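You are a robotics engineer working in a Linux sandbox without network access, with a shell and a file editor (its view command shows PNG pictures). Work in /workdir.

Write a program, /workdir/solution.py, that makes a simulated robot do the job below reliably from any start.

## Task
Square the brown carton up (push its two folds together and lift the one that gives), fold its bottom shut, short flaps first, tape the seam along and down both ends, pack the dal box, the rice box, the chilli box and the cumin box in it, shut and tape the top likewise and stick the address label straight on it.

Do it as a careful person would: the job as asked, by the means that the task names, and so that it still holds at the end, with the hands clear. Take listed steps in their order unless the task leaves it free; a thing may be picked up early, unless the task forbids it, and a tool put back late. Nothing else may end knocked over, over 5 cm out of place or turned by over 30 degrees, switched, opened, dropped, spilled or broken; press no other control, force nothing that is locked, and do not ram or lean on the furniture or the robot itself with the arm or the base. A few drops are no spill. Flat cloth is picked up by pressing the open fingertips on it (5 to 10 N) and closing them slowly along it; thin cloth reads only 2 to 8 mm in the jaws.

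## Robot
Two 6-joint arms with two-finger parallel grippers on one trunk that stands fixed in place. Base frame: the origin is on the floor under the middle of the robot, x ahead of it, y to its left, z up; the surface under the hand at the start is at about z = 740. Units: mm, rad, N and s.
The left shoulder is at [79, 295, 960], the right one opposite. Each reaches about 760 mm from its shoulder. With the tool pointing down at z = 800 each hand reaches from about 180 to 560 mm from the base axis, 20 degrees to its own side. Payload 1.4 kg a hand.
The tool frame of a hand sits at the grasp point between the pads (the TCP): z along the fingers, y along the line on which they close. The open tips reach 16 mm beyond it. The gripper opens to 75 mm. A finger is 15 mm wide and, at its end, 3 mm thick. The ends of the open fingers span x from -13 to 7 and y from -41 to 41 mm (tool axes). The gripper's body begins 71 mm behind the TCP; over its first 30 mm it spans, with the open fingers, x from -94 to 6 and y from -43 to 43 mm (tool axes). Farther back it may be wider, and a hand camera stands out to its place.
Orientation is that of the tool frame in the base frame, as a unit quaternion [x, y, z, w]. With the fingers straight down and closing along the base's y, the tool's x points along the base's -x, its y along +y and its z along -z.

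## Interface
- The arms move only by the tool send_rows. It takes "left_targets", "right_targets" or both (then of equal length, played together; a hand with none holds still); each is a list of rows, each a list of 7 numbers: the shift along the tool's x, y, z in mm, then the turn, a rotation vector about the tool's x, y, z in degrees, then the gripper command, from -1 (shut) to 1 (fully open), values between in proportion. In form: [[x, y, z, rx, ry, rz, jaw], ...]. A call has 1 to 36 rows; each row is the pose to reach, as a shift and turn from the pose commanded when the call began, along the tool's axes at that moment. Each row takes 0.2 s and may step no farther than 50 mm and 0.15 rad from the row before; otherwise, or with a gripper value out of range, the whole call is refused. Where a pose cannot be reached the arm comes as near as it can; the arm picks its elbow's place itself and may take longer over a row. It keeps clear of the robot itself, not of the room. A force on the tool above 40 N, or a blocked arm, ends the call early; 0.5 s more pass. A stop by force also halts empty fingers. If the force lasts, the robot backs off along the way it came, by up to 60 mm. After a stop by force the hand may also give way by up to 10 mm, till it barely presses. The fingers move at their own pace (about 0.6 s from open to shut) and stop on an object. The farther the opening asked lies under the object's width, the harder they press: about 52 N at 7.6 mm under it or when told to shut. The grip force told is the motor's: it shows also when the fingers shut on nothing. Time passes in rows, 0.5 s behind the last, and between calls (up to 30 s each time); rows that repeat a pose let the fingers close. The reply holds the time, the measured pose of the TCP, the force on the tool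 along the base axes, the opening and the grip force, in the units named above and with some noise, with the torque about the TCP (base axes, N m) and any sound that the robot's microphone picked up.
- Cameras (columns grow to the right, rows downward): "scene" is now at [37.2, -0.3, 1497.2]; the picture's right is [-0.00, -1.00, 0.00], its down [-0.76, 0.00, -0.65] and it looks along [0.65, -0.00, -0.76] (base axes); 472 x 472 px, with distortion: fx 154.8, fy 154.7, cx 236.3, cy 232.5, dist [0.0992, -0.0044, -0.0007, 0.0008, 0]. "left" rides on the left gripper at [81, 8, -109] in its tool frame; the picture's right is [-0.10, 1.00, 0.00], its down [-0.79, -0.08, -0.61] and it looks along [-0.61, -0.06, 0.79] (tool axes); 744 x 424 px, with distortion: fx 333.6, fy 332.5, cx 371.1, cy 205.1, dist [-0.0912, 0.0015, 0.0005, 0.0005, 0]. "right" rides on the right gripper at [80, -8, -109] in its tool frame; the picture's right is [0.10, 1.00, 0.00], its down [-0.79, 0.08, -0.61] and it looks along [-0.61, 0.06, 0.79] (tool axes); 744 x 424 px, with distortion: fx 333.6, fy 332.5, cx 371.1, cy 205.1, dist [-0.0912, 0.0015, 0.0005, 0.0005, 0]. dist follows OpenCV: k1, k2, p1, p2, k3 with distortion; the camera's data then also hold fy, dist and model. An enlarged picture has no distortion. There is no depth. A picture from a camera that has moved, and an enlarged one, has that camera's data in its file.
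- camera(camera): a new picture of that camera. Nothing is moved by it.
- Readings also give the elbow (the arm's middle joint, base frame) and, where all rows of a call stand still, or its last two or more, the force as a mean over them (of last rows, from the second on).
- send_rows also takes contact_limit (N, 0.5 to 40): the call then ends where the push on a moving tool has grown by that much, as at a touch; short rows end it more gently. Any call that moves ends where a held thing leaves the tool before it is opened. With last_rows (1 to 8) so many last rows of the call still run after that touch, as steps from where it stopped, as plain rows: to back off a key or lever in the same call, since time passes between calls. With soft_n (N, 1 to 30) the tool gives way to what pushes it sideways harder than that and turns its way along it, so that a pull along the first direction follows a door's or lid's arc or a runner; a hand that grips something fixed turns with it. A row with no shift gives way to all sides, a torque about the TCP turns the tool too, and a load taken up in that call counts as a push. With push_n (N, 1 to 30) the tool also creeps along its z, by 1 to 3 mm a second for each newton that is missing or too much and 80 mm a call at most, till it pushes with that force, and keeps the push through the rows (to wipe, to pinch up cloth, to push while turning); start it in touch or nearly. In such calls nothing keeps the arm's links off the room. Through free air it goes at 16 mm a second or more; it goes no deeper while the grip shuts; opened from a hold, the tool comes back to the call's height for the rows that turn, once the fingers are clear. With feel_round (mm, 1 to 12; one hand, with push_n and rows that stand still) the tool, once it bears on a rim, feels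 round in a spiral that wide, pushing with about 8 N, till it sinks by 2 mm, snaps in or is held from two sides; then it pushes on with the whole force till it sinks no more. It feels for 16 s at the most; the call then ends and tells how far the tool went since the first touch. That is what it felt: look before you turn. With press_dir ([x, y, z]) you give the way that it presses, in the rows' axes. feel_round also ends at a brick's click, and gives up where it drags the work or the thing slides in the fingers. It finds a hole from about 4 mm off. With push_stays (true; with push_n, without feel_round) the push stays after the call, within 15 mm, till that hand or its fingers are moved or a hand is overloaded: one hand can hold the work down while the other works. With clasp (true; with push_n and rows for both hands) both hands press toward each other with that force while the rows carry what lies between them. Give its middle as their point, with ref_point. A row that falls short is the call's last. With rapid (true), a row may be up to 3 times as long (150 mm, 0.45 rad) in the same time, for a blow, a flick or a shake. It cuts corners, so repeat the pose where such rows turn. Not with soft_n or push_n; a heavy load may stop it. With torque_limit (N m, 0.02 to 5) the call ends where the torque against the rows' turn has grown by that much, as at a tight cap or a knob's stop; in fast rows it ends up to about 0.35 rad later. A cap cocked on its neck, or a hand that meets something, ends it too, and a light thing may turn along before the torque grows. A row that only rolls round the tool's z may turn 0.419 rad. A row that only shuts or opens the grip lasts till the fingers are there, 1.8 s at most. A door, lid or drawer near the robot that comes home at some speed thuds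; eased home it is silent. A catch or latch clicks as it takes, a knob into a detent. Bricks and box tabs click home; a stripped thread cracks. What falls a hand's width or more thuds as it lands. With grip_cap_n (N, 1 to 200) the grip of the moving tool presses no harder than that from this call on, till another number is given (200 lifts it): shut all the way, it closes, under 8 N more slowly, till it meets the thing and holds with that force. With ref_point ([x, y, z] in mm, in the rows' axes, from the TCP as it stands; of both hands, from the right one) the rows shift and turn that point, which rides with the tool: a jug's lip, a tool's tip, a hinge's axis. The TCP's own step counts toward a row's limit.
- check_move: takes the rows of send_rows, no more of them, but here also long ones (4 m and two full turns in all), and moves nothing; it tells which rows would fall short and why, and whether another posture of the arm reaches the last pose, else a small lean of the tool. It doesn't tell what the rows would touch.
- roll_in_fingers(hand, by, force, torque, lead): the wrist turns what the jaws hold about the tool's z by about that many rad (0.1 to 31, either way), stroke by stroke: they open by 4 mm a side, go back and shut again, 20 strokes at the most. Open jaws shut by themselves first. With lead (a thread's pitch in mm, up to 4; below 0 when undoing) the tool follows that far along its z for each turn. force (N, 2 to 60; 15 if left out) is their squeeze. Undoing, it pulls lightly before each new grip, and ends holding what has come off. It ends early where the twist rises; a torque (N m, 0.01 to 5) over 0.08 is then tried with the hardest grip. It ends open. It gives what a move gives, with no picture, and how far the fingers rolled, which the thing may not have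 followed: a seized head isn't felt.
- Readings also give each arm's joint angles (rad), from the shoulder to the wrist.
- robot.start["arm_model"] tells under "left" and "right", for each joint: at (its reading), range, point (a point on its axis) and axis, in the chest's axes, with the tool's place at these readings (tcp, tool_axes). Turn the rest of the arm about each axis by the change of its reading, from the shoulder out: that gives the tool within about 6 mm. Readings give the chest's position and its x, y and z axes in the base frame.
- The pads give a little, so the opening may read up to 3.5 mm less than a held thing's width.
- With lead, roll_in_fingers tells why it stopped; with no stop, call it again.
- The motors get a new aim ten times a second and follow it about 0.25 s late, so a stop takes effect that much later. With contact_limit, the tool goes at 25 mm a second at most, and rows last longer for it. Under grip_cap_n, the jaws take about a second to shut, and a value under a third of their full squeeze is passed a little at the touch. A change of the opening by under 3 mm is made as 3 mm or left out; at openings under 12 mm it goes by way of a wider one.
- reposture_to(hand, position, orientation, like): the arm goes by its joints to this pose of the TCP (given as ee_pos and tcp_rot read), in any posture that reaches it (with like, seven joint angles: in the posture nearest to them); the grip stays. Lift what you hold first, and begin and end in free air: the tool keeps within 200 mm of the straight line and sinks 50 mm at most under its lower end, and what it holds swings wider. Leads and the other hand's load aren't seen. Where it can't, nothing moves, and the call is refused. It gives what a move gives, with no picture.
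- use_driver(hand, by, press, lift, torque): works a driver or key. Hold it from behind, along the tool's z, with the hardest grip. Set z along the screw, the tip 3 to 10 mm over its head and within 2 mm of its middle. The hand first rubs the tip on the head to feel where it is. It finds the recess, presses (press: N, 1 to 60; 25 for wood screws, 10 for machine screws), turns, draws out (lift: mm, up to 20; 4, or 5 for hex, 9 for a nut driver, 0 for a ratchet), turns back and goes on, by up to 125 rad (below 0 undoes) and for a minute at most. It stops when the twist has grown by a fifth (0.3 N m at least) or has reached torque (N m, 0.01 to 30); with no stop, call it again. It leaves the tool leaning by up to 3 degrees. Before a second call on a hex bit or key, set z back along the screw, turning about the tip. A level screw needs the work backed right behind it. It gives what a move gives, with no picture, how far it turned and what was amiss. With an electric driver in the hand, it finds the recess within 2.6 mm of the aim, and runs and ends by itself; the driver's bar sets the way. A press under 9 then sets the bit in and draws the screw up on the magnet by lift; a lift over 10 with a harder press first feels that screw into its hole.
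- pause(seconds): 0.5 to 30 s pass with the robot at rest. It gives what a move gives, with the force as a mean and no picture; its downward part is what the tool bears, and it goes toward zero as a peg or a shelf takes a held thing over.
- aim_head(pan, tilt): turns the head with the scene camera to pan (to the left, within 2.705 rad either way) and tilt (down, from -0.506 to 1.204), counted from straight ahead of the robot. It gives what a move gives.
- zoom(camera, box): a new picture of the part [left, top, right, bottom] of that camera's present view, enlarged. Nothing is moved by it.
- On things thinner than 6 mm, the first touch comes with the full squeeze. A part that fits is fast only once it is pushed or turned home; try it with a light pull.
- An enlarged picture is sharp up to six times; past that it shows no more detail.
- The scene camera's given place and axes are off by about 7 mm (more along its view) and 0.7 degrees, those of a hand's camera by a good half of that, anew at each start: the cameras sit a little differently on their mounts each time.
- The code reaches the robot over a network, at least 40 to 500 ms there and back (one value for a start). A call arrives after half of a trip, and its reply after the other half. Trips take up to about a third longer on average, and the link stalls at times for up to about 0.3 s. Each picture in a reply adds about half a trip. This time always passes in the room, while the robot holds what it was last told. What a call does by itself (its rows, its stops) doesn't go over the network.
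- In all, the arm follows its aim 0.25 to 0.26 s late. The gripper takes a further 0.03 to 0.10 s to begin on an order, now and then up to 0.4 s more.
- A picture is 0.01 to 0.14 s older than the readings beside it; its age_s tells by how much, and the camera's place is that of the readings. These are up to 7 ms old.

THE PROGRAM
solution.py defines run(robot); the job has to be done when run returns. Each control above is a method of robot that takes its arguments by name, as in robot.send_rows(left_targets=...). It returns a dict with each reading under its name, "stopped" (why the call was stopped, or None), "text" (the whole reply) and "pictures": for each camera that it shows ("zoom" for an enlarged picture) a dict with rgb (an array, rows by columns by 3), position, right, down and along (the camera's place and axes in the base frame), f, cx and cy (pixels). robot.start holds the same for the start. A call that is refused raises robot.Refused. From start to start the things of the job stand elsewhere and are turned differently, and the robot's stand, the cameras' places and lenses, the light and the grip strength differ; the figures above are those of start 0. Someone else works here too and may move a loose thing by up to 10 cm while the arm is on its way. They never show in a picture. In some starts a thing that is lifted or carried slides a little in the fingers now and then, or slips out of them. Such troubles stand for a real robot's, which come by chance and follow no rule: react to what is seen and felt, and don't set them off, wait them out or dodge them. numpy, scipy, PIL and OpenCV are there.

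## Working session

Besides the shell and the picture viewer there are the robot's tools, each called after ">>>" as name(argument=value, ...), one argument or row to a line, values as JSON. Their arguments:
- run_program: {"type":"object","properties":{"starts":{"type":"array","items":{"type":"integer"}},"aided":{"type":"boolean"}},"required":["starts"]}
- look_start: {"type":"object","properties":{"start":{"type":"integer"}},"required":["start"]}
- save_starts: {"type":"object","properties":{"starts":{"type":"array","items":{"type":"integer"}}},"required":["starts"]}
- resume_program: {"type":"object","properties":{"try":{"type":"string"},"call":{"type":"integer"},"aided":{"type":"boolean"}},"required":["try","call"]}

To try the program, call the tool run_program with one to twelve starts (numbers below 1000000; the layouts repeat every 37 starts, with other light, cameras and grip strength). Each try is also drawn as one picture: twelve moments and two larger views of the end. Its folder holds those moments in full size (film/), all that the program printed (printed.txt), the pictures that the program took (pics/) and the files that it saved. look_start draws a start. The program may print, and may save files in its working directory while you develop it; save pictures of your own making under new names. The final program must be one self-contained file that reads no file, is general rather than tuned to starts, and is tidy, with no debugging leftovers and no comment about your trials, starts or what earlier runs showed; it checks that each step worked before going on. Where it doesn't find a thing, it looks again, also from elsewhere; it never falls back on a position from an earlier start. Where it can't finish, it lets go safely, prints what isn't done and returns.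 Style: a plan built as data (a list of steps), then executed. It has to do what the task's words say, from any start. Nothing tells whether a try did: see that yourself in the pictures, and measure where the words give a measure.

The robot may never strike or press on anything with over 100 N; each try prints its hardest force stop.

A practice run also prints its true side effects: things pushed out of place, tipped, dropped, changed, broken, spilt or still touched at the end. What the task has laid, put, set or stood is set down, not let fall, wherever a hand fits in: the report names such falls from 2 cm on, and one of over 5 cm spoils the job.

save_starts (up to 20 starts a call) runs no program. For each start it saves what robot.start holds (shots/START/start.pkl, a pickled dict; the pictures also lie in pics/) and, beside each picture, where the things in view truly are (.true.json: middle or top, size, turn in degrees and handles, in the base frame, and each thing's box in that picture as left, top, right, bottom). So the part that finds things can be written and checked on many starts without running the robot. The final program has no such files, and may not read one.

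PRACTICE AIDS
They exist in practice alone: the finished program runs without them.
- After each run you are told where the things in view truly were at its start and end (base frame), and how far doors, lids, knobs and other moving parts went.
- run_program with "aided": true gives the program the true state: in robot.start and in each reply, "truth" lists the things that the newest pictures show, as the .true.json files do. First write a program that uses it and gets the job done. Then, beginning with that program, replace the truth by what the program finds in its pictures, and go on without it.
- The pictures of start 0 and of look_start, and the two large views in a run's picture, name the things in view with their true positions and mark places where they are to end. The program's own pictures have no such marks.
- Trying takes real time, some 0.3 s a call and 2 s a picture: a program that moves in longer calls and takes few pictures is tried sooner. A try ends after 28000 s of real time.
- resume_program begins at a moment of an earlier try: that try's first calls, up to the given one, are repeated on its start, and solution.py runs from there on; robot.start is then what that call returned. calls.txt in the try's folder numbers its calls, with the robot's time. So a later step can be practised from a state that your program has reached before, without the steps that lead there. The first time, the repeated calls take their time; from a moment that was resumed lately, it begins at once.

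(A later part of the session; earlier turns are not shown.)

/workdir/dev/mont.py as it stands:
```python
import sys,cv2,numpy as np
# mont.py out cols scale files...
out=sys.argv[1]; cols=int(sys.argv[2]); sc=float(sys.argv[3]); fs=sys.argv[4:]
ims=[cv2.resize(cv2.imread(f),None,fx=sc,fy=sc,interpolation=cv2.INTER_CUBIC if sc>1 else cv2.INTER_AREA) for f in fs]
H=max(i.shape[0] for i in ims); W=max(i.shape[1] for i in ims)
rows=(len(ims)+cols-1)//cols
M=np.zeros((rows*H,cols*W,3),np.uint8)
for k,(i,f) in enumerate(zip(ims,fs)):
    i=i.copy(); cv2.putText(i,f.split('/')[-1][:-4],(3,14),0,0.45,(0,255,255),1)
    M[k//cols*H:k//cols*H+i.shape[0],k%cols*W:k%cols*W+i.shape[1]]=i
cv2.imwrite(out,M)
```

View /workdir/runs/119_start131/film.png

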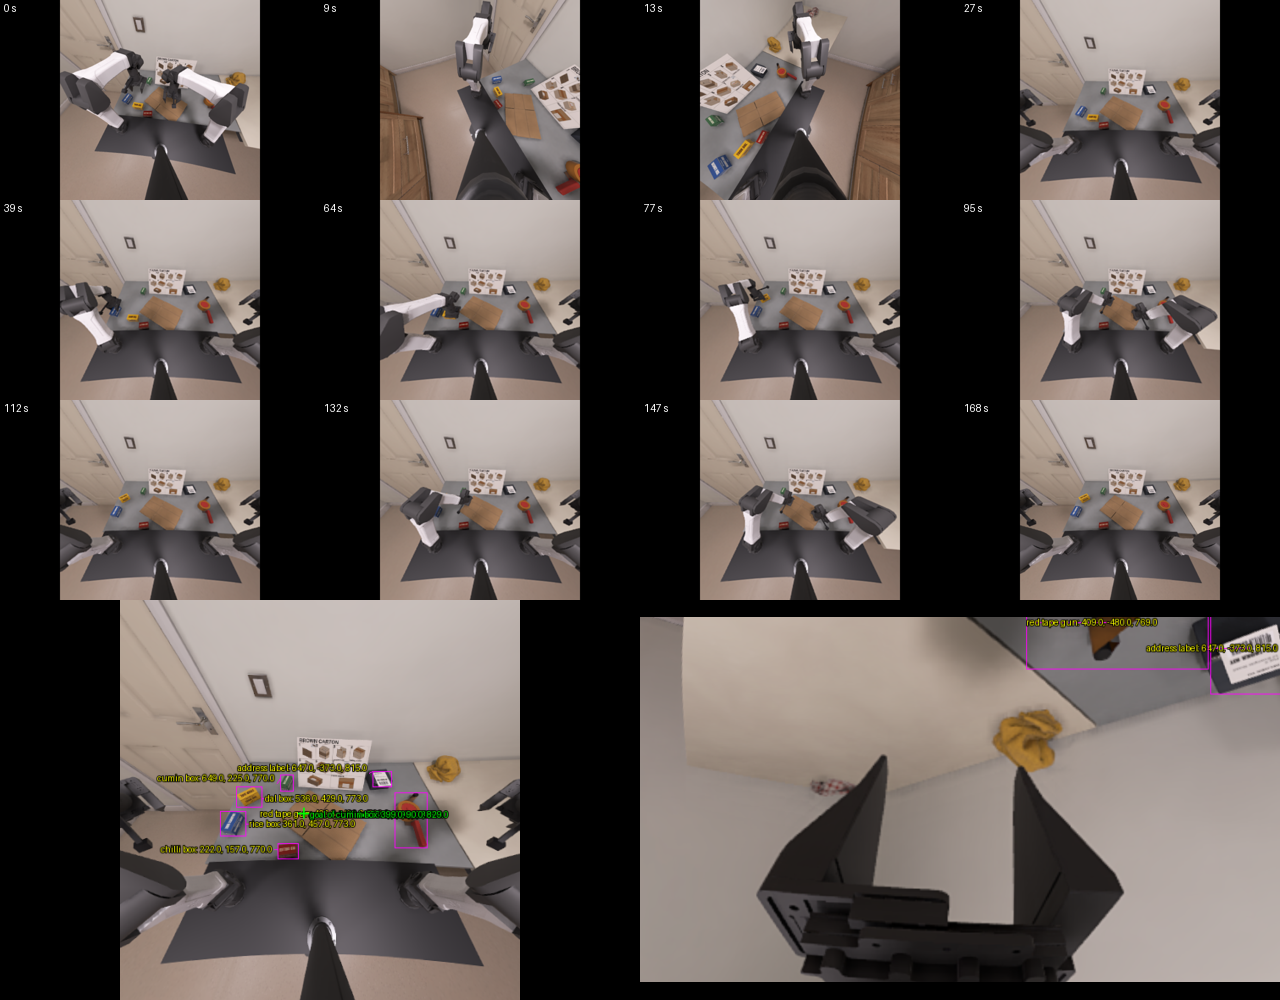

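```bash
cd /workdir && sed -n 104,163p src/e_job.py && sed -n 360,420p src/e_job.py && cat src/b_rig.py
```

```text
    def choose_spots(self):
        """Where the carton is squared up and worked on, and where the gun lies meanwhile."""
        edges, fixed, feeder = self.eyes.edges, self.eyes.fixed, Room(covered(self.label, FEEDER_SHAPE))
        spots = [Place(60 + r * cos(a), r * sin(a), 87 + a) for a in range(-10, 21, 2) for r in range(340, 431, 10)]
        self.spot = spot = min(spots, key=lambda c: (
            5 * edges.lack(c, POINT, 125) + 5 * fixed.lack(c, POINT, 195) + edges.lack(c.moved(440), POINT, 20) / 2
            + 3 * feeder.lack(c, WORK_ZONE, 20) + 2 * abs(c.yaw - 94) + abs(np.hypot(c.x - 60, c.y) - 390) / 2))
        flats = [spot.moved(25 + s, t, turn) for s in range(-40, 101, 20) for t in range(-40, 41, 10) for turn in (-15, -10, -5, 0)]
        gun = Room(covered(self.gun, GUN_SHAPE))
        self.flat_spot = flat = min(flats, key=lambda c: (
            5 * edges.lack(c, patch(-300, 130, 0, 0), 90) + 5 * fixed.lack(c, FLAT_SHAPE, 25) + gun.lack(c, PRISING_ZONE, 10) / 2
            + 5 * feeder.lack(c, PRISING_ZONE, 15) + 5 * feeder.lack(c, FLAT_SHAPE, 20)
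            + c.distance(spot.moved(25)) / 2 + abs(c.yaw - spot.yaw)))
        work = Room(covered(spot, WORK_ZONE))
        parks = [Place(x, y, bearing([x - 60, y + 300]) + a)
                 for x in range(300, 521, 20) for y in range(-600, -299, 20) for a in (-100, -90, -80, -72, 72, 80, 90, 100)]
        self.gun_park = min(parks, key=lambda g: (
            5 * edges.lack(g, GUN_SHAPE, 5) + 5 * fixed.lack(g, GUN_SHAPE, 25) + work.lack(g, GUN_SHAPE, 0)
            + 5 * feeder.lack(g, GUN_SHAPE, 45) + abs(np.hypot(g.x - 60, g.y + 300) - 360) / 3))

    def clear_boxes(self):
        sweep = [covered(self.carton.toward(self.flat_spot, k), FLAT_SHAPE) for k in (0, 0.5, 1)]
        zone = Room(np.any(sweep + [covered(self.spot, WORK_ZONE), covered(self.flat_spot, PRISING_ZONE)], 0))
        for name in sorted(BOXES, key=lambda n: zone.lack(self.boxes[n], POINT, 500)):
            for attempt in range(4):
                if not zone.lack(self.boxes[name], box_shape(name), 0):
                    break
                try:
                    self.move_box(name, self.free_place(name, zone))
                    break
                except Slipped:
                    self.lost(name)
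                    self.find_box(name)

    def free_place(self, name, zone):
        """A place for the box outside the zone, which leaves the way to the boxes that lie far off open."""
        shape = box_shape(name)
        shoulder = Place(*arm_base('left'))
        taken = [covered(p.toward(shoulder._replace(yaw=p.yaw), part), box_shape(n))
                 for n, p in self.boxes.items() if n != name for part in {0, 0.14 * (p.distance(shoulder) > 570)}]
        others = Room(np.any([self.eyes.edges.free < 0] + taken, 0))
        places = [Place(x, y, yaw) for x in range(240, 741, 20) for y in range(100, 681, 20) for yaw in (0, 45, 90, 135)]
        cost = lambda p: (9 * self.eyes.fixed.lack(p, shape, 40) + 9 * others.lack(p, shape, 28) + 9 * zone.lack(p, shape, 12)
                          + self.eyes.edges.lack(p, POINT, 125) / 2 + max(0, abs(np.hypot(p.x - 60, p.y - 300) - 370) - 100) / 2
                          + 4 * max(0, np.hypot(p.x - 60, p.y - 300) - 590) + p.distance(self.boxes[name]) / 20)
        handy = lambda p, grips: min(awkward(p, Box(name, *BOXES[name]), grip) for grip in grips)
        return min(sorted(places, key=cost)[:120], key=lambda p: cost(p) + 3 * handy(p, CARRYING_GRIPS) + min(handy(p, packing_grips(name)), 40))

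    # -- the boxes

    def drag(self, hand, top, way, force):
        """Draws a thing along with a fingertip on its top. One that stands on end falls over."""
        rig = self.rig
        rig.swing(pressing(hand, top + 110 * Z), pressing(hand, top + 25 * Z))
        rig.move(pressing(hand, top), pressing(hand, top, force), step=8, hold=1)
        rig.move(*[pressing(hand, top + k * way, force) for k in (0.3, 0.6, 1)], step=12, hold=2)
        rig.move(pressing(hand, top + way), pressing(hand, top + way + 110 * Z), step=20)
        rig.rest(hand)

    # -- squaring up

    def place_flat(self):
        """Drags the flat carton with a fingertip on each end."""
        rig, to = self.rig, self.flat_spot
        if Room(covered(self.find_gun(), GUN_SHAPE)).lack(to, PRISING_ZONE, 0):
            self.park_gun()
        on = lambda c, z, force=0: {**pressing('left', c.at(60, 0, z), force), **pressing('right', c.at(-230, 0, z), force)}
        for attempt in range(3):
            c = self.look('lying')
            if c.distance(to) < 18 and abs(c.yaw - to.yaw) < 4:
                return
            rig.swing(on(c, 880), on(c, 775))
            rig.move(on(c, 753), on(c, 753, 6), step=8, hold=1)
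            rig.move(*[on(c.toward(to, k), 753, 6) for k in (0.25, 0.5, 0.75, 1)], step=12, hold=2)
            rig.move(on(to, 765), on(to, 880), step=25)
            self.carton = to
            rig.rest()

    def prise(self, higher, hardest, out):
        """Pushes the folds together and lifts the right one. Tells whether it gave."""
        rig, c = self.rig, self.carton
        level = lambda z: prising(c, 0, dict.fromkeys(HANDS, z), out=out)
        span = lambda: np.linalg.norm(rig.tip('left') - rig.tip('right'))
        rig.swing(level(880), level(770))
        rig.move(level(736), step=12, hold=2)
        floor = {h: rig.tip(h)[2] for h in HANDS}
        floor['right'] += higher
        at = lambda angle: prising(c, angle, floor, np.interp(angle, [9, 15, 32, 42, 60, 90], [hardest, hardest - 3, 13, 6, 2, 1]))
        rig.move(prising(c, 2, floor, 0, 15), prising(c, 2, floor, 3), prising(c, 2, floor, 10), step=6, hold=1)
        flat = span()
        rig.move(*map(at, range(2, 33, 3)), step=12, hold=2)
        grep(self, 'p32 %.0f' % (flat - span()))
        if np.linalg.norm(rig.lag('right')) < 10 or span() > flat - 9 and self.joints[0] < 12:
            rig.move(*map(at, range(29, 4, -6)), prising(c, 5, floor), prising(c, 5, floor, 0, 30), level(880), step=15)
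            return False
        rig.move(*map(at, range(35, 102, 3)), hold=1)
        return True

    def overbend(self):
        """Takes the walls well past the upright, so that they spring back to it."""
        rig, c = self.rig, self.carton
        rig.move({'left': touch('left', c.at(170, 0, 770), leaning(c, -50))}, {'left': touch('left', c.at(260, 0, 900), leaning(c, -40))})
        rig.move(*[overbending(c, a, force=np.interp(a, [101, 120], [0, 4])) for a in range(104, 135, 3)])
        rig.pause(14)
        grep(self, 'bent')
        rig.move(*[overbending(c, a, 190) for a in range(135, 80, -5)], overbending(c, 80, 230))

    def square_up(self):
        for how in ((0, 20, 17), (-2, 24, 28), (2, 24, 17), (0, 28, 36), (-4, 24, 17), (4, 24, 28)):
            self.look('lying')
            grep(self, 'raised %.0f' % self.joints[0])
            if self.joints[0] > 68:
                return
            self.place_flat()
            if self.prise(*how):
                self.overbend()
            self.rig.rest()
        raise Trouble('the folds did not give')

    # -- moving the carton
# ---------------------------------------------------------------- moving

REST = {h: Goal(np.array([270.0, 560 * s, 1040]), tool(heading(50 * s, 50))) for h, s in SIDE.items()}


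class Rig:
    """Both arms, moved through goals in the base frame."""

    def __init__(self, robot):
        self.robot = robot
        self.state = robot.start
        self.aim = {h: Goal(*self.pose(h), min(75, self.gap(h) + 0.5)) for h in HANDS}
        self.heard = ''

    def pose(self, hand):
        return np.array(self.state[hand + '_ee_pos']), Rotation.from_quat(self.state[hand + '_tcp_rot']).as_matrix()

    def tip(self, hand):
        p, R = self.pose(hand)
        return p + R @ FINGERTIP

    def lag(self, hand):
        """How far the hand is held back from its aim."""
        return self.aim[hand].p - self.pose(hand)[0]

    def gap(self, hand):
        return self.state[hand + '_finger_gap']

    def call(self, name, **arguments):
        self.state = {**self.state, **getattr(self.robot, name)(**arguments)}
        self.heard += ''.join(line for line in self.state['text'].splitlines() if line.startswith('heard'))
        return self.state

    def pause(self, seconds):
        self.call('pause', seconds=seconds)

    def move(self, *stops, step=45, turn=8, hold=0, patience=3, **options):
        """Goes in straight lines through the stops, each a dict of goals by hand.

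        A row that would meet the robot itself ends the call, so the rows after it are sent anew."""
        now = {h: self.aim[h] for h in HANDS if any(h in stop for stop in stops)}
        rows = []
        for stop in stops:
            stop = {h: stop.get(h, now[h]) for h in now}
            stop = {h: g if g.gap is not None else g._replace(gap=now[h].gap) for h, g in stop.items()}
            spin = {h: Rotation.from_matrix(now[h].R.T @ stop[h].R).as_rotvec() for h in now}
            n = max(max(np.linalg.norm(stop[h].p - now[h].p) / step, np.degrees(np.linalg.norm(spin[h])) / turn) for h in now)
            n = max(1, int(np.ceil(n - 1e-6)))
            for k in np.arange(1, n + 1) / n:
                rows.append({h: Goal(now[h].p + k * (stop[h].p - now[h].p),
                                     now[h].R @ Rotation.from_rotvec(k * spin[h]).as_matrix(), stop[h].gap) for h in now})
            now = stop
        rows += rows[-1:] * hold
        while rows:
            done = self.send(rows[:36], options)
            rows = rows[done:]
            if rows and done < 36:
                return self.move(*rows, patience=patience - 1, **options) if patience else None

    def send(self, rows, options):
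        """Returns how many of the rows were run."""
        targets = {}
        for h in rows[0]:
            p, R, _ = self.aim[h]
            targets[h + '_targets'] = [[*map(float, R.T @ (row[h].p - p)),
                                        *map(float, Rotation.from_matrix(R.T @ row[h].R).as_rotvec(degrees=True)),
                                        float(np.clip(row[h].gap / 37.5 - 1, -1, 1))] for row in rows]
        reply = self.call('send_rows', **targets, **options)
        barred = re.search(r'\(row (\d+): the arm would meet', reply['text'])
        done = int(barred.group(1)) if barred else len(rows)
        self.aim.update(rows[done - 1])
        for h in HANDS:
            fell_short = re.search(r'%s hand out of reach[^(]*\b%d \(' % (h, done), reply['text'])
            if reply['stopped'] or fell_short or h in rows[0] and 'now the measured' in reply['text']:
                self.aim[h] = Goal(*self.pose(h), self.aim[h].gap)
        if reply['stopped']:
            raise (Slipped if 'left the tool' in reply['stopped'] else Trouble)('a move ended early: ' + reply['stopped'])
        return done

    def arc(self, goals):
        """Stops that lead to the goals by turning the joints evenly."""
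        ends = {h: (solve(h, *self.aim[h][:2])[0], solve(h, *g[:2])[0]) for h, g in goals.items()}
        n = 1 + int(max(np.abs(b - a).max() for a, b in ends.values()) / 7)
        return [{h: Goal(*chain(h, a + (b - a) * k / n)[:2], goals[h].gap) for h, (a, b) in ends.items()}
                for k in range(1, n + 1)]

    def swing(self, goals, *stops, **options):
        self.move(*self.arc(goals), *stops, **options)

    def jaws(self, hand, gap, hold=3, **options):
        self.move({hand: self.aim[hand]._replace(gap=gap)}, hold=hold, **options)

    def rest(self, *hands):
        """Takes the hands out of the way. There, in free air, a lost aim shows and is set right."""
        self.swing({h: REST[h] for h in hands or HANDS}, hold=1)
        for h in hands or HANDS:
            (p, R), wanted = self.pose(h), Rotation.from_matrix(REST[h].R)
            if np.linalg.norm(p - REST[h].p) > 6 or np.degrees((wanted.inv() * Rotation.from_matrix(R)).magnitude()) > 2.5:
                self.call('reposture_to', hand=h, position=list(REST[h].p), orientation=list(wanted.as_quat()))
```

View /workdir/runs/119_start123/film.png

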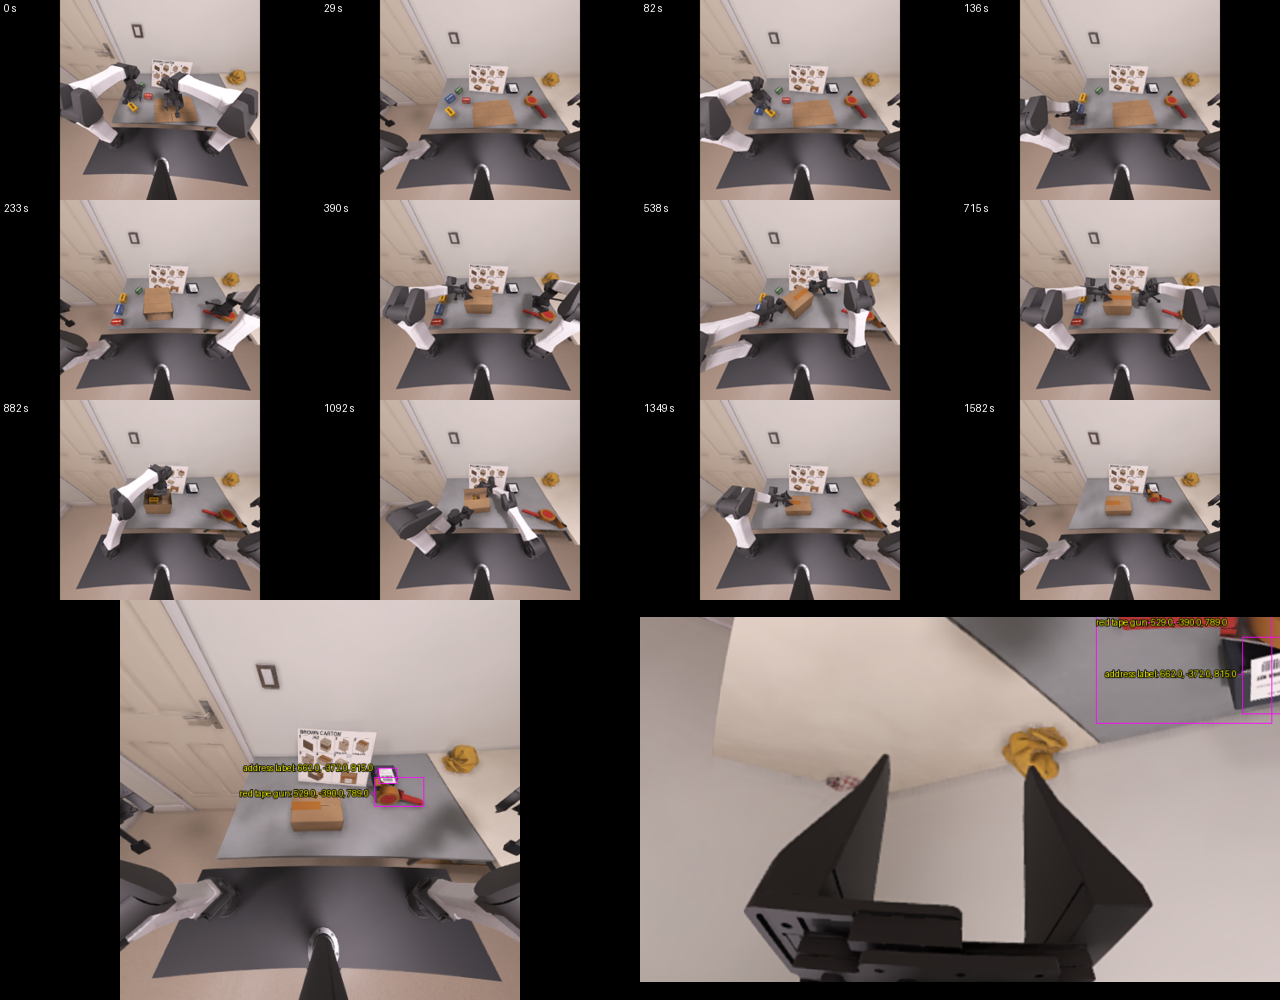

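```bash
cd /workdir && sed -n 273,360p src/e_job.py && sed -n 716,770p src/e_job.py && cat dev/pz.py && ls runs/119_start123/pics | tail -60 | tr '\n' ' '; awk '$2>1380' runs/119_start123/calls.txt | awk '{printf "%s:%s:%s ", $1,$2,substr($4,1,4)}'
```

```text
    # -- the gun

    def find_gun(self):
        """A gun that has landed far off or by the feeder is drawn in. One on its edge is laid flat."""
        for attempt in range(6):
            self.gun = gun = self.eyes.gun(self.gun)
            edge, feeder = self.eyes.gun_edge, Room(covered(self.label, FEEDER_SHAPE))
            if gun.distance(Place(*arm_base('right'))) > 555 or feeder.lack(gun, POINT, 60) or edge and attempt == 2:
                top = gun.at(97, 0, 856 - 8 * edge) if edge else gun.at(105, -15 * self.eyes.gun_face, 797)
                self.drag('right', top, 150 * unit(self.gun_park.at(z=top[2]) - top), 5 if edge else 12)
            elif edge:
                self.tip_gun(42 * edge)
            else:
                return gun
        raise Trouble('could not lay the tape gun flat and within reach')

    def tip_gun(self, angle):
        """Takes the end of the handle and leans the gun over, so that its hub comes up."""
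        rig = self.rig
        on = lambda taping, *how, **more: on_gun(self.gun.moved(-55 if taping else -30), taping, *how, **more)
        taping = max((True, False), key=lambda way: min(margin(on(way)), margin(on(way, 15, lean=angle))))
        rig.swing(on(taping, 170, gap=75), on(taping, 50))
        rig.move(on(taping), step=15, hold=2)
        rig.jaws('right', 0, grip_cap_n=200)
        rig.move(on(taping, 15, lean=angle), turn=5, hold=1)
        rig.jaws('right', 75)
        rig.move(on(taping, 70, lean=angle / 2), on(taping, 170), step=20)
        rig.rest('right')

    def take_gun(self, taping):
        rig, eyes = self.rig, self.eyes
        over = lambda lift, *how, **more: on_gun(self.gun, taping, lift + eyes.gun_rise, *how, **more)
        for attempt in range(3):
            rig.swing(over(170, gap=70), over(120), hold=3)
            self.gun = eyes.gun_below(self.gun, 12) or self.gun
            rig.move(over(70), step=25, hold=3)
            seen = eyes.gun_below(self.gun, 4)
            if seen:
                short_of_plate = (12 + 6 * attempt) * (eyes.gun_face < 0 and not taping)
                self.gun = seen.moved(-short_of_plate)
                rig.move(over(45), over(0), step=15, hold=2)
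                rig.jaws('right', 0, grip_cap_n=200)
                if 15 < rig.gap('right') < 32:
                    self.loads['right'] = lambda: self.lay_gun(self.gun_park, taping)
                    rig.move(over(40, True), step=15)
                    return
                rig.jaws('right', 70)
            rig.move(over(130))
            rig.rest('right')
            self.find_gun()
        raise Trouble('could not take the tape gun')

    def lay_gun(self, place, taping):
        self.rig.swing(on_gun(place, taping, 100, True), on_gun(place, taping, 30, True))
        self.gun = place
        self.rig.move(on_gun(place, taping, 0, True), on_gun(place, taping), step=10, hold=1)
        self.free_hand('right')

    def bring_gun(self, place, within=30):
        """Has the gun lie at the place, by way of its parking place if one grip can't do it."""
        aim, to = place, None
        for attempt in range(6):
            gun = self.find_gun()
            miss = wrap(np.array(gun) - place)
            if gun.distance(place) < min(30, within + 4 * attempt) and abs(miss[2]) < 9:
                return
            if to == aim and gun.distance(place) < 60 and abs(miss[2]) < 20:
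                aim = Place(*(aim - miss))
            taping, to = max(((taping, to) for to in (aim, self.gun_park) for taping in (False, True)),
                             key=lambda way: min(margin(on_gun(gun, way[0])), margin(on_gun(way[1], way[0])), 2))
            try:
                self.take_gun(taping)
                self.rig.move(on_gun(self.gun, taping, 100, True), step=25)
                self.lay_gun(to, taping)
            except Slipped:
                self.free_hand('right')
                to = None
        raise Trouble('could not put the tape gun in its place')

    def park_gun(self):
        self.bring_gun(self.gun_park)

    def return_gun(self):
        """A gun that has come to lie on its other face has its roll on the other side of the handle."""
        self.find_gun()
        self.bring_gun(self.gun_home.moved(t=-18 * (self.eyes.gun_face < 0)), 16)

    # -- squaring up

    # -- taping

    def hold_down(self, side, loose=False):
        """Has the carton on its spot with the left hand on its long flaps, which are loose till the first tape is on."""
        rig, z = self.rig, FACE[side]
        c = self.centre(side, z - 35)
        if loose:
            rig.swing(on_near_flap(c.moved(80), z, 0, 125, off=50), on_near_flap(c, z, 0, 20, off=25))
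            self.reach_behind(z, -35)
            self.shut_long(side, -35, min(self.joints[:2]) > 25)
        else:
            self.press_flaps(z, 0)

    def let_go(self, side):
        if self.pressed:
            self.rig.move(holding(self.carton, FACE[side] + 10, 0), holding(self.carton, FACE[side] + 80, 0, s=130), step=20)
            self.rig.rest('left')
        self.pressed = False

    def tape(self, side, up_to):
        """Tapes the right end and the seam from there up to that point, which the left hand holds down till it is seen."""
        self.look(side)
        for attempt in range(5):
            if not self.pressed or self.strayed() or abs(self.carton.local(self.rig.tip('left'))[1]) > 24 or min(self.joints[:2]) < 35:
                self.let_go(side)
                self.hold_down(side, up_to == 0)
            self.park_gun()
            try:
                self.take_gun(True)
                self.roll_tape(side)
                self.lay_gun(self.gun_park, True)
            except Slipped:
                self.free_hand('right')
            bare = self.eyes.bare_seam(self.look(side), side)
            grep(self, 'bare %s' % bare[[0, -1]] if np.any(bare < up_to) else 'taped')
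            if not np.any(bare < up_to) and self.eyes.taped_end(self.carton, side) >= TAPE_DOWN[side]:
                self.let_go(side)
                self.park_gun()
                return
        raise Trouble('the tape did not stick')

    def check_seam(self, side):
        """Looks at the whole seam with the hands away, and tapes again where it is bare."""
        for attempt in range(3):
            bare = self.eyes.bare_seam(self.look(side), side)
            grep(self, 'seam %s' % bare)
            if len(bare) < 2:
                return
            if bare[0] > 0:
                self.turn_round(side)
            self.hold_down(side)
            self.tape(side, 0)
        raise Trouble('the seam is not taped all along')

# pz.py RUN_startN t1 t2 .. : zoom/hand pictures nearest those times -> v/a.png
import sys,glob,subprocess,re
d='runs/'+sys.argv[1]
calls=[l.split() for l in open(d+'/calls.txt') if re.match(r'\d+ ',l)]
ts=[float(c[1]) for c in calls if c[3] in('zoom','camera')]
fs=sorted(glob.glob(d+'/pics/*.png'),key=lambda f:int(f.split('/')[-1].split('_')[0]))
fs=fs[len(fs)-len(ts):]
out=[fs[min(range(len(ts)),key=lambda i:abs(ts[i]-float(t)))] for t in sys.argv[2:]]
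print(len(ts),len(fs),out)
subprocess.run(['python3','dev/mont.py','v/a.png',str(len(out)),'0.75',*out])
503_right.json 503_right.png 505_right.json 505_right.png 510_zoom.json 510_zoom.png 545_zoom.json 545_zoom.png 546_zoom.json 546_zoom.png 548_right.json 548_right.png 553_zoom.json 553_zoom.png 554_zoom.json 554_zoom.png 556_zoom.json 556_zoom.png 564_zoom.json 564_zoom.png 573_zoom.json 573_zoom.png 584_zoom.json 584_zoom.png 588_zoom.json 588_zoom.png 589_zoom.json 589_zoom.png 591_right.json 591_right.png 593_right.json 593_right.png 597_zoom.json 597_zoom.png 606_zoom.json 606_zoom.png 607_zoom.json 607_zoom.png 608_zoom.json 608_zoom.png 609_zoom.json 609_zoom.png 623_zoom.json 623_zoom.png 624_zoom.json 624_zoom.png 627_zoom.json 627_zoom.png 633_zoom.json 633_zoom.png 634_zoom.json 634_zoom.png 651_zoom.json 651_zoom.png 652_zoom.json 652_zoom.png 655_zoom.json 655_zoom.png 663_zoom.json 663_zoom.png 542:1380.9:send 543:1383.0:send 544:1386.3:send 545:1388.2:send 546:1389.1:send 547:1395.2:send 548:1395.4:zoom 549:1400.5:zoom 550:1400.8:zoom 551:1402.1:zoom 552:1408.3:send 553:1410.2:send 554:1412.1:send 555:1414.0:send 556:1415.5:send 557:1417.2:send 558:1418.3:send 559:1422.3:send 560:1423.8:send 561:1425.3:send 562:1426.6:send 563:1431.1:send 564:1431.3:zoom 565:1435.8:zoom 566:1445.3:send 567:1451.7:send 568:1451.9:zoom 569:1458.2:send 570:1460.9:send 571:1464.6:send 572:1466.9:send 573:1469.8:send 574:1470.0:zoom 575:1472.0:zoom 576:1477.4:send 577:1479.3:send 578:1481.2:send 579:1482.7:send 580:1483.7:send 581:1485.2:send 582:1486.9:send 583:1488.0:send 584:1491.3:send 585:1492.3:repo 586:1493.8:send 587:1495.3:send 588:1496.7:send 589:1501.2:send 590:1502.2:repo 591:1502.4:zoom 592:1505.2:zoom 593:1512.9:send 594:1519.2:send 595:1519.4:zoom 596:1527.7:send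 597:1529.6:send 598:1531.5:send 599:1533.0:send 600:1535.5:send 601:1538.6:send 602:1544.7:send 603:1544.9:zoom 604:1553.6:send 605:1555.5:send 606:1557.4:send 607:1558.9:send 608:1559.9:send 609:1561.4:send 610:1562.9:send 611:1564.0:send 612:1570.6:send 613:1571.5:repo 614:1573.0:send 615:1574.7:send 616:1576.0:send 617:1580.5:send 618:1581.4:repo 
```

```bash
cd /workdir && P=runs/119_start123/pics; python3 dev/mont.py v/a.png 4 0.55 $P/589_zoom.png $P/591_right.png $P/593_right.png $P/597_zoom.png $P/606_zoom.png $P/607_zoom.png $P/608_zoom.png $P/609_zoom.png $P/623_zoom.png $P/624_zoom.png $P/627_zoom.png $P/633_zoom.png $P/634_zoom.png $P/651_zoom.png $P/655_zoom.png $P/663_zoom.png; awk '$2>1290 && $2<1385' runs/119_start123/calls.txt | awk '{printf "%s:%s:%s ", $1,$2,substr($4,1,4)}'
```

```text
508:1291.3:send 509:1292.2:send 510:1295.7:send 511:1300.4:send 512:1301.9:send 513:1303.2:send 514:1304.5:send 515:1307.7:send 516:1307.9:zoom 517:1314.5:send 518:1315.5:send 519:1319.0:send 520:1322.3:send 521:1323.8:send 522:1325.2:send 523:1326.5:send 524:1329.3:send 525:1330.5:send 526:1334.7:send 527:1334.9:zoom 528:1342.6:send 529:1349.0:send 530:1349.2:zoom 531:1351.7:zoom 532:1359.5:send 533:1359.7:came 534:1361.9:send 535:1362.1:came 536:1364.4:send 537:1366.3:send 538:1367.8:send 539:1368.0:zoom 540:1372.5:send 541:1378.2:send 542:1380.9:send 543:1383.0:send 
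```

View /workdir/v/a.png

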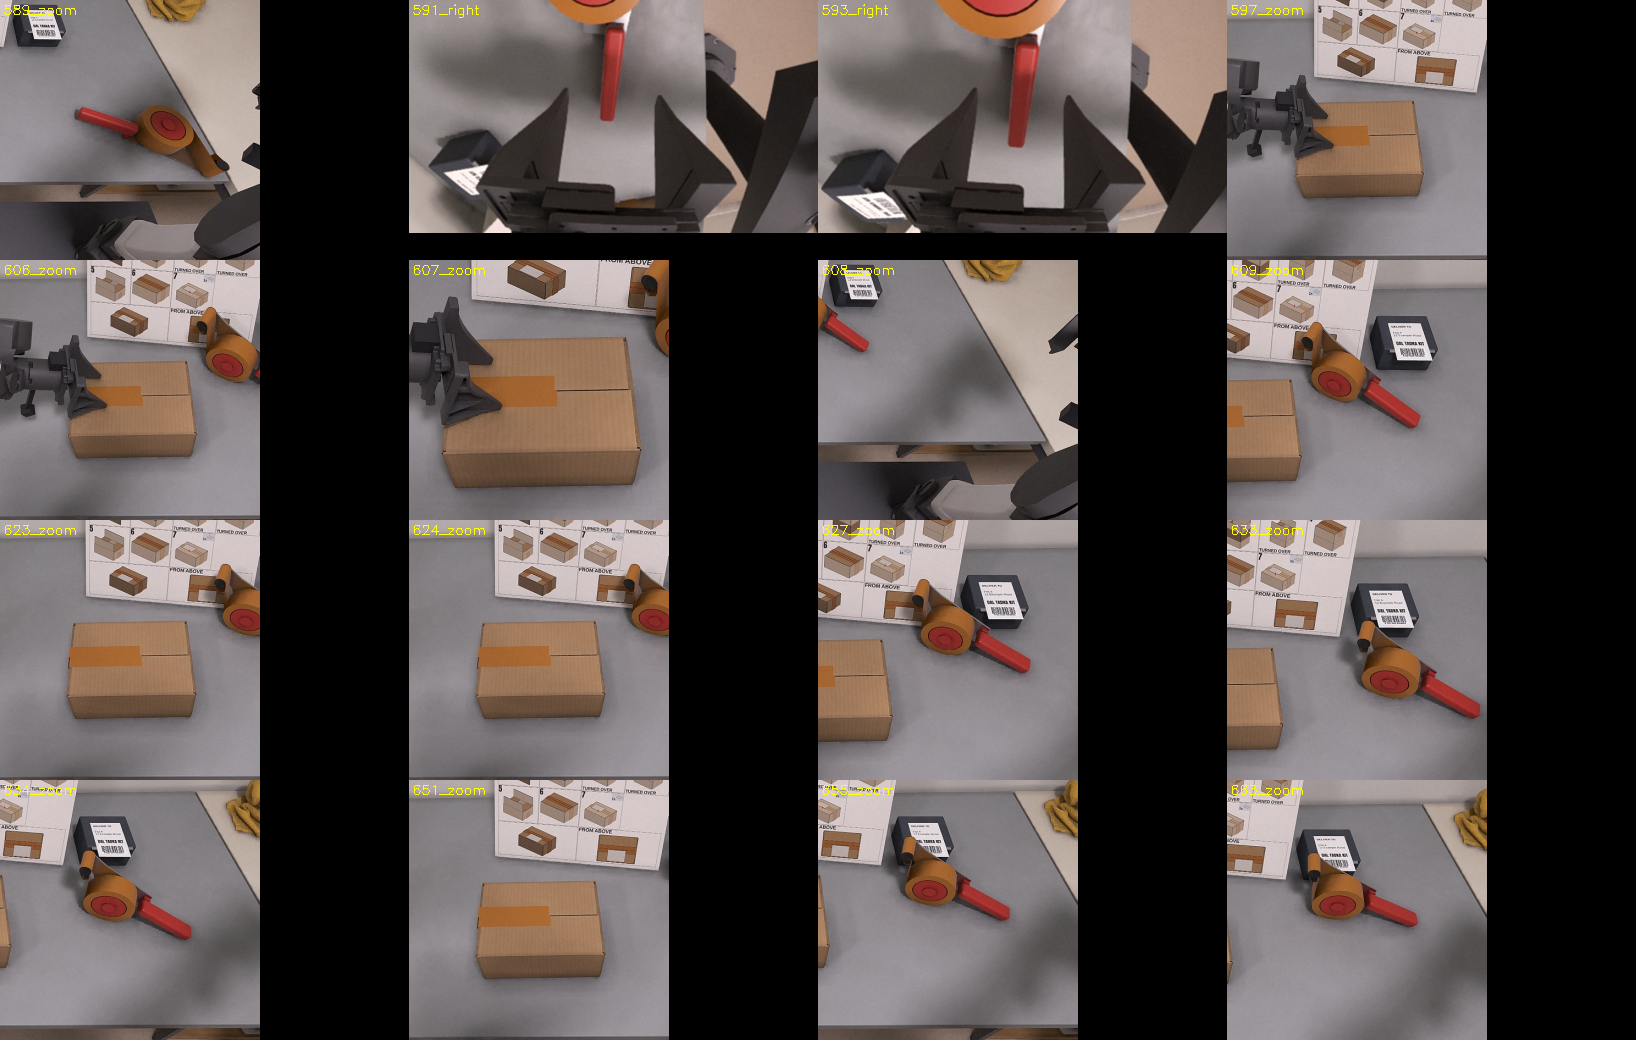

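```bash
cd /workdir && cat src/bc_models.py && grep -n "def on_gun" -B12 -A22 src/d_poses.py && grep -n "^def touch" -B3 -A16 src/d_poses.py src/a_geom.py && ls dev && cat runs/119_start123/pics/633_zoom.json | head -c 700
```

```text
# ---------------------------------------------------------------- what the things look like

# parts(place, *joints) gives convex parts, of which the first few may show only faintly and the last few hide the others;
# a joint has a usual value and a spread
Model = namedtuple('Model', 'parts joints faint hiding', defaults=[0, 0])


def block(place, s, t, z):
    return place.points(list(product(s, t, z)))


def upright(top):
    """The carton with the side to be shut at that height. Its joints are its near, far, left and right flap, its shear
    and, while it stands on its other flaps, how far the near one of those is bent in."""
    def parts(c, near, far, left, right, shear, foot=0):
        flap = lambda a: ((0, top), (FLAP * sin(a), top + FLAP * cos(a)))
        section = ((-HALF, top), (HALF, top), (HALF, TABLE), (FLAP * sin(max(foot, -2)) - HALF, TABLE), (-HALF, top - HEIGHT + 1))
        local = [[(s, t, z) for s in (-END, END) for t, z in section],
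                 *[[(s, way * (HALF - d), z) for s in (3 - END, END - 3) for d, z in flap(a)] for way, a in ((-1, near), (1, far))],
                 *[[(way * (END - d), t, z) for t in (3 - HALF, HALF - 3) for d, z in flap(a)] for way, a in ((1, left), (-1, right))]]
        return [c.points(np.array(part) @ [X, [sin(shear), cos(shear), 0], Z]) for part in local]
    return parts


def lying(c, angle):
    """The carton on its long wall, with its short walls raised by the angle."""
    angle = np.clip(angle, -5, 125)
    layers = ((0, 4), (0, 11), (-172 * cos(angle), 6 + 172 * sin(angle)))
    return [c.points([(s + shift, t, TABLE + z) for s in (-121, 121) for t in (-137, 137) for shift, z in layers])]


UP, AJAR, DOWN, LOOSE, RIGID = (0, 2), (55, 8), (89, 0.3), (0, 10), (0, 0.3)
LONG_FLAPS = ((DOWN, DOWN), (AJAR, DOWN), *product((AJAR, UP), repeat=2))
CARTON = {'lying': [Model(lying, [angle]) for angle in ((2, 0.3), (35, 10), (80, 10))],
          'stand': [Model(upright(FACE['bottom']), [UP, UP, UP, UP, (shear, 10)]) for shear in (0, -20, 20)],
          'bottom ajar': [Model(upright(FACE['bottom']), [UP, UP, *short, LOOSE]) for short in product((DOWN, UP), repeat=2)],
          'bottom': [Model(upright(FACE['bottom']), [*long, DOWN, DOWN, RIGID, (2, 5)]) for long in LONG_FLAPS],
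          'open': [Model(upright(FACE['top']), [UP, UP, UP, UP, RIGID])],
          'top': [Model(upright(FACE['top']), [*long, DOWN, DOWN, RIGID]) for long in LONG_FLAPS]}
CARTON['top ajar'] = CARTON['open'] + [Model(upright(FACE['top']), [UP, UP, AJAR, AJAR, RIGID])] + CARTON['top']
BOX_COLOURS = {'dal': 'yellow', 'rice': 'blue', 'chilli': 'red', 'cumin': 'green'}


def cuboid(size, top, spread):
    """A block, and its top face, which keeps its colour best. It may seem to lie higher or lower."""
    s, t = np.outer(size[:2], [-0.5, 0.5])
    return Model(lambda place, z: [block(place, s, t, (z - size[2], z)), block(place, s, t, (z,))], [(top, spread)], 1)


def handle(top, spread, length):
    return Model(lambda place, z, long: [block(place, (-long / 2, long / 2), (-10, 10), (z - 32, z))], [(top, spread), length])


def whole_gun(roll, pitch, hidden):
    """Roll of tape, handle, roller and, if it hides them, the plate. The gun is turned about its handle, which slopes by the pitch."""
    drum = lambda s, t, radius: [(s + radius * cos(a), t + radius * sin(a), z) for a in range(0, 360, 20) for z in (-24, 24)]
    plate = [[(s, t, -28) for s, t in ((24, 14), (24, -41), (124, -41), (200, 30), (194, 40))]] * hidden
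    local = [np.array(part) @ (rot(Y, -pitch) @ rot(X, roll)).T
             for part in (drum(102, -27, 53), list(product((-95, 35), (-10, 10), (-16, 16))), drum(196, 33, 12), *plate)]
    rise = TABLE + 3 * abs(cos(roll)) - np.vstack(local)[:, 2].min()
    return Model(lambda place: [place.points(part + rise * Z) for part in local], [], hiding=len(plate))


GUN = [(lie[0], whole_gun(*lie)) for lie in ((180, 3, True), (90, 20, False), (90, 20, True), (-90, 7, False), (-90, 7, True))]
HANDLE_TOP, LABEL_TOP = 785, 815
HANDLE_LENGTH = {1: (125, 2), -1: (95, 5)}  # as it shows with the hub up (face 1) and with the plate up
HANDLE_GRIP = {1: 95, -1: 88}  # from its free end
19-    tried = []
20-    for R in turns:
21-        tried.append((solve(hand, tip - R @ FINGERTIP, R)[1], R))
22-        if tried[-1][0] > enough:
23-            break
24-    return max(tried, key=lambda way: way[0])[1]
25-
26-
27-def margin(goals):
28-    return min(solve(h, g.p, g.R)[1] for h, g in goals.items())
29-
30-
31:def on_gun(place, taping, lift=0, held=False, gap=None, lean=0):
32-    """The right hand on the handle of the lying gun; for taping its camera faces the roller."""
33-    p, R, _ = eased('right', place.at(0 if taping else -25, 0, 763 + lift), tool(-Z, place.e if taping else -place.e))
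34-    return {'right': loaded('right', p, rot(place.e, lean) @ R, [(held * GUN_WEIGHT * Z, place.at(GUN_MIDDLE[0], 0, p[2]))], gap)}
35-
36-
37-def rolling(c, face, s, t, z, force=(0, 0, 0)):
38-    """The gun with its roller at (s, t, z) of the carton: upright, or level if it lay with its plate up (face -1)."""
39-    R = tool(c.f, heading(c.yaw, 87 if face > 0 else 34) * [-face, -face, 1])
40-    at = c.at(s, t, z)
41-    p = at - R @ ROLLER[face]
42-    return {'right': loaded('right', p, R, [(GUN_WEIGHT * Z, p + R @ GUN_MIDDLE), (np.array(force), at)])}
43-
44-
45-def holding(c, z, down, back=0, s=55, t=0, away=0):
46-    """The left fingers flat on both long flaps."""
47-    R = tool(heading(c.yaw + 189, 20))
48-    tip = c.at(s, t, z + 2)
49-    return {'left': loaded('left', tip - R @ [7, 0, 16], R, [(away * c.f - down * Z - back * c.e, tip)], 70)}
50-
51-
52-def squeezing(c, line, z, force=0, out=0, twist=0, drag=0):
53-    """Both fingertips on opposite walls, on the line through the middle with that bearing. Twist and drag are further forces."""
src/a_geom.py-143-    return Goal(p1, R1, gap)
src/a_geom.py-144-
src/a_geom.py-145-
src/a_geom.py:146:def touch(hand, tip, R, force=(0, 0, 0), gap=None):
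src/a_geom.py-147-    """Goal that puts the fingertips at tip, pushing with that force."""
src/a_geom.py-148-    return loaded(hand, tip - R @ FINGERTIP, R, [(np.asarray(force, float), tip)], gap)
src/a_geom.py-149-
src/a_geom.py-150-
src/a_geom.py-151-class Trouble(Exception):
src/a_geom.py-152-    """A step did not work."""
src/a_geom.py-153-
src/a_geom.py-154-
src/a_geom.py-155-class Slipped(Trouble):
src/a_geom.py-156-    """What a hand carried has left its fingers."""
src/a_geom.py-157-
src/a_geom.py-158-
src/a_geom.py-159-# ---------------------------------------------------------------- the things
src/a_geom.py-160-
src/a_geom.py-161-END, HALF, HEIGHT, FLAP = 122, 87, 105, 86  # the carton: half its length, half its width, its walls, its flaps
src/a_geom.py-162-FACE = {'bottom': TABLE + HEIGHT + FLAP - 2, 'top': TABLE + HEIGHT}  # height of the side that is being shut
arms.py
at.sh
b.sh
boxpath.py
cal.py
ceil.py
clear.py
dbg.py
dry.py
dry2.py
e1.py
e10.py
e11.py
e12.py
e13.py
e14.py
e15.py
e16.py
e17.py
e18.py
e19.py
e2.py
e20.py
e21.py
e22.py
e23.py
e3.py
e4.py
e5.py
e6.py
e7.py
e8.py
e9.py
ed.py
ends.py
f.sh
fin.py
fitk.py
full.py
g.sh
kin.py
lab.py
last.sh
lg.sh
lib0.py
lk.py
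mk.sh
mont.py
pz.py
reach.py
real.py
s1.py
s2.py
s2.sh
s3.py
show.sh
spots.py
st.py
st.sh
sum.py
sv.py
t1.py
t2.py
t3.py
tapes.py
top.py
tr.sh
truth.py
vw.py
x1.py
x2.py
x3.py
x4.py
x_lab.py
{"position": [30.9, -0.3, 1489.6], "right": [-0.0016, -1.0, -0.0001], "down": [-0.8138, 0.0013, -0.5811], "along": [0.5811, -0.0009, -0.8138], "f": 733.5, "cx": -7.1, "cy": 260.8, "age_s": 0.048}
```

```bash
cd /workdir && cat src/ba_view.py | sed -n 1,135p
```

```text
# ---------------------------------------------------------------- pictures

CELL = 5.0
GRID = np.stack(np.meshgrid(np.arange(100, 1000, CELL), np.arange(-900, 900, CELL), [TABLE], indexing='ij'), -1)[:, :, 0]
COLOURS = {'brown': (3, 11, 0.38), 'orange': (6, 8, 0.85), 'yellow': (26, 13, 0.55),  # hue, its latitude, least saturation
           'red': (-28, 17, 0.5), 'blue': (186, 28, 0.33), 'green': (102, 32, 0.2)}


def tint(rgb):
    """Log brightness, redness against blue and greenness; only the first changes in a shadow."""
    r, g, b = np.moveaxis(np.log(np.float32(rgb) + 4), -1, 0)
    return np.stack([(r + g + b) / 3, r - b, g - (r + b) / 2], -1)


def hull(mask):
    out = np.zeros(mask.shape, np.uint8)
    if mask.any():
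        cv2.fillConvexPoly(out, cv2.convexHull(cv2.findNonZero(np.uint8(mask))), 1)
    return out > 0


class Lens:
    """The camera of a picture, with its seat corrected by a turn and a shift along its own axes."""

    def __init__(self, picture, fix):
        axes = np.column_stack([picture['right'], picture['down'], picture['along']])
        self.position = picture['position'] + axes @ fix[3:]
        self.axes = axes @ Rotation.from_rotvec(fix[:3], degrees=True).as_matrix()
        self.f, self.centre = picture['f'], np.array([picture['cx'], picture['cy']])

    def project(self, points):
        d = (points - self.position) @ self.axes
        return self.f * d[..., :2] / np.maximum(d[..., 2:], 1) + self.centre

    def ground(self, pixel, z):
        ray = self.axes @ [*(pixel - self.centre), self.f]
        return self.position + ray * (z - self.position[2]) / min(ray[2], -1)

    def outside(self, pixels, parts):
        """How far the pixels lie outside the nearest outline of a model, which is a list of convex parts."""
        distances = []
        for part in parts:
            corners = self.project(part)
            corners = corners[cv2.convexHull(np.float32(corners), returnPoints=False)[:, 0]]
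            normals = (np.roll(corners, -1, 0) - corners) @ [[0, -1], [1, 0]]
            normals /= np.linalg.norm(normals, axis=1, keepdims=True) + 1e-9
            distances.append((pixels @ normals.T - (corners * normals).sum(1)).max(1))
        return np.choose(np.argmin(np.abs(distances), 0), distances)


Match = namedtuple('Match', 'score place joints model outline')
NO_MATCH = Match(0, None, None, None, None)


def best(matches):
    return max([NO_MATCH, *matches], key=lambda match: match.score)


class View(Lens):
    """A picture without distortion, with its colours taken against the table's grey."""

    def __init__(self, picture, fix=np.zeros(6), grey=None):
        super().__init__(picture, fix)
        self.picture, rgb = picture, np.ascontiguousarray(picture['rgb'])
        if 'dist' in picture:
            matrix = np.array([[self.f, 0, picture['cx']], [0, self.f, picture['cy']], [0, 0, 1]])
            rgb = cv2.undistort(rgb, matrix, np.array(picture['dist'], float))
        colour = tint(cv2.GaussianBlur(rgb, (0, 0), 0.8))
        self.grey = self.usual(colour) if grey is None else grey
        self.colour = colour - self.grey
        self.light, self.saturation = self.colour[..., 0], np.hypot(self.colour[..., 1], self.colour[..., 2])
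        self.dark = (self.light < -0.75) & (self.saturation < 0.25)

    @staticmethod
    def usual(colour):
        colour = colour.reshape(-1, 3)
        return np.median(colour[(np.hypot(colour[:, 1], colour[:, 2]) < 0.3) & (colour[:, 0] > 4.3)], 0)

    def mask(self, name):
        if name == 'white':
            return (self.light > 0.2) & (self.saturation < 0.25)
        hue, latitude, least = COLOURS[name]
        return (self.saturation > least) & (abs(wrap(bearing(self.colour.T[1:]).T - hue)) < latitude)

    def sample(self, image, points):
        """What an image that is in register with the picture shows at a grid of points."""
        return cv2.remap(np.float32(image), np.float32(self.project(points)), None, cv2.INTER_LINEAR)

    def draw(self, parts, hiding=0):
        image = np.zeros(self.dark.shape, np.uint8)
        for k, part in enumerate(parts):
            corners = np.int32(np.clip(self.project(part), -9999, 9999) * 8)
            cv2.fillConvexPoly(image, cv2.convexHull(corners), int(k < len(parts) - hiding), shift=3)
        return image > 0

    def blobs(self, mask, join, thin=0):
        """The larger patches of a mask, filled in, with gaps of up to join mm closed and without parts as thin as that."""
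        def disc(mm):
            return cv2.getStructuringElement(cv2.MORPH_ELLIPSE, (1 + 2 * max(1, round(mm * self.f / 2.4 / (self.position[2] - TABLE))),) * 2)

        mask = cv2.morphologyEx(np.uint8(mask), cv2.MORPH_OPEN, disc(thin))
        labels, _ = ndimage.label(ndimage.binary_fill_holes(cv2.morphologyEx(mask, cv2.MORPH_CLOSE, disc(join))))
        areas = np.bincount(labels.ravel())[1:]
        return [labels == 1 + k for k in np.argsort(-areas)[:8] if areas[k] > 60]

    def outline(self, blob):
        """Points on the rim of a blob, but not where the picture ends or the robot hides it."""
        unsure = ndimage.binary_dilation(ndimage.binary_opening(self.dark, iterations=4), iterations=4, border_value=1)
        pixels = np.argwhere(blob & ~ndimage.binary_erosion(blob) & ~unsure)[:, ::-1]
        return pixels[::1 + len(pixels) // 400].astype(float)

    def match(self, blob, model, yaws, guess=None):
        """Fits the model's place and joints to the blob's rim. The score is how much the two overlap."""
        outline, (usual, spread) = self.outline(blob), np.reshape(model.joints, (-1, 2)).T
        parts = lambda x: model.parts(Place(*x[:3]), *x[3:])
        miss = lambda x, tolerance: np.r_[robust(self.outside(outline, parts(x)) + 0.5, tolerance), (x[3:] - usual) / spread]
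        middle = parts([0, 0, 0, *usual])[0].mean(0)
        seen = self.ground(np.argwhere(blob).mean(0)[::-1], middle[2])
        starts = [[*Place(*seen[:2], yaw).moved(-middle[0], middle[1]), *usual] for yaw in yaws]
        if len(outline) < 20 or not 0.3 < blob.sum() / (1 + self.draw(parts(starts[0])).sum()) < 3:
            return NO_MATCH
        reach, starts = np.sqrt(blob.sum()) / 25, starts + ([[*guess, *usual]] if guess else [])
        x = min((least_squares(miss, x, args=(reach,), max_nfev=25) for x in starts), key=lambda fit: fit.cost).x
        for tolerance in (max(1.5, reach / 3), 1.5):
            x = least_squares(miss, x, args=(tolerance,), max_nfev=25).x
        drawn, plain = (self.draw(parts(x)[first:], model.hiding) for first in (0, model.faint))
        score = np.mean([(drawn & blob).sum() / (wanted & ~self.dark | blob).sum() for wanted in (drawn, plain)])
        return Match(score, Place(*x[:3]), x[3:], model, outline)


def robust(miss, tolerance):
    """Residuals of which those far over the tolerance count for little."""
    return np.sign(miss) * np.sqrt(np.log1p((miss / tolerance) ** 2))
```

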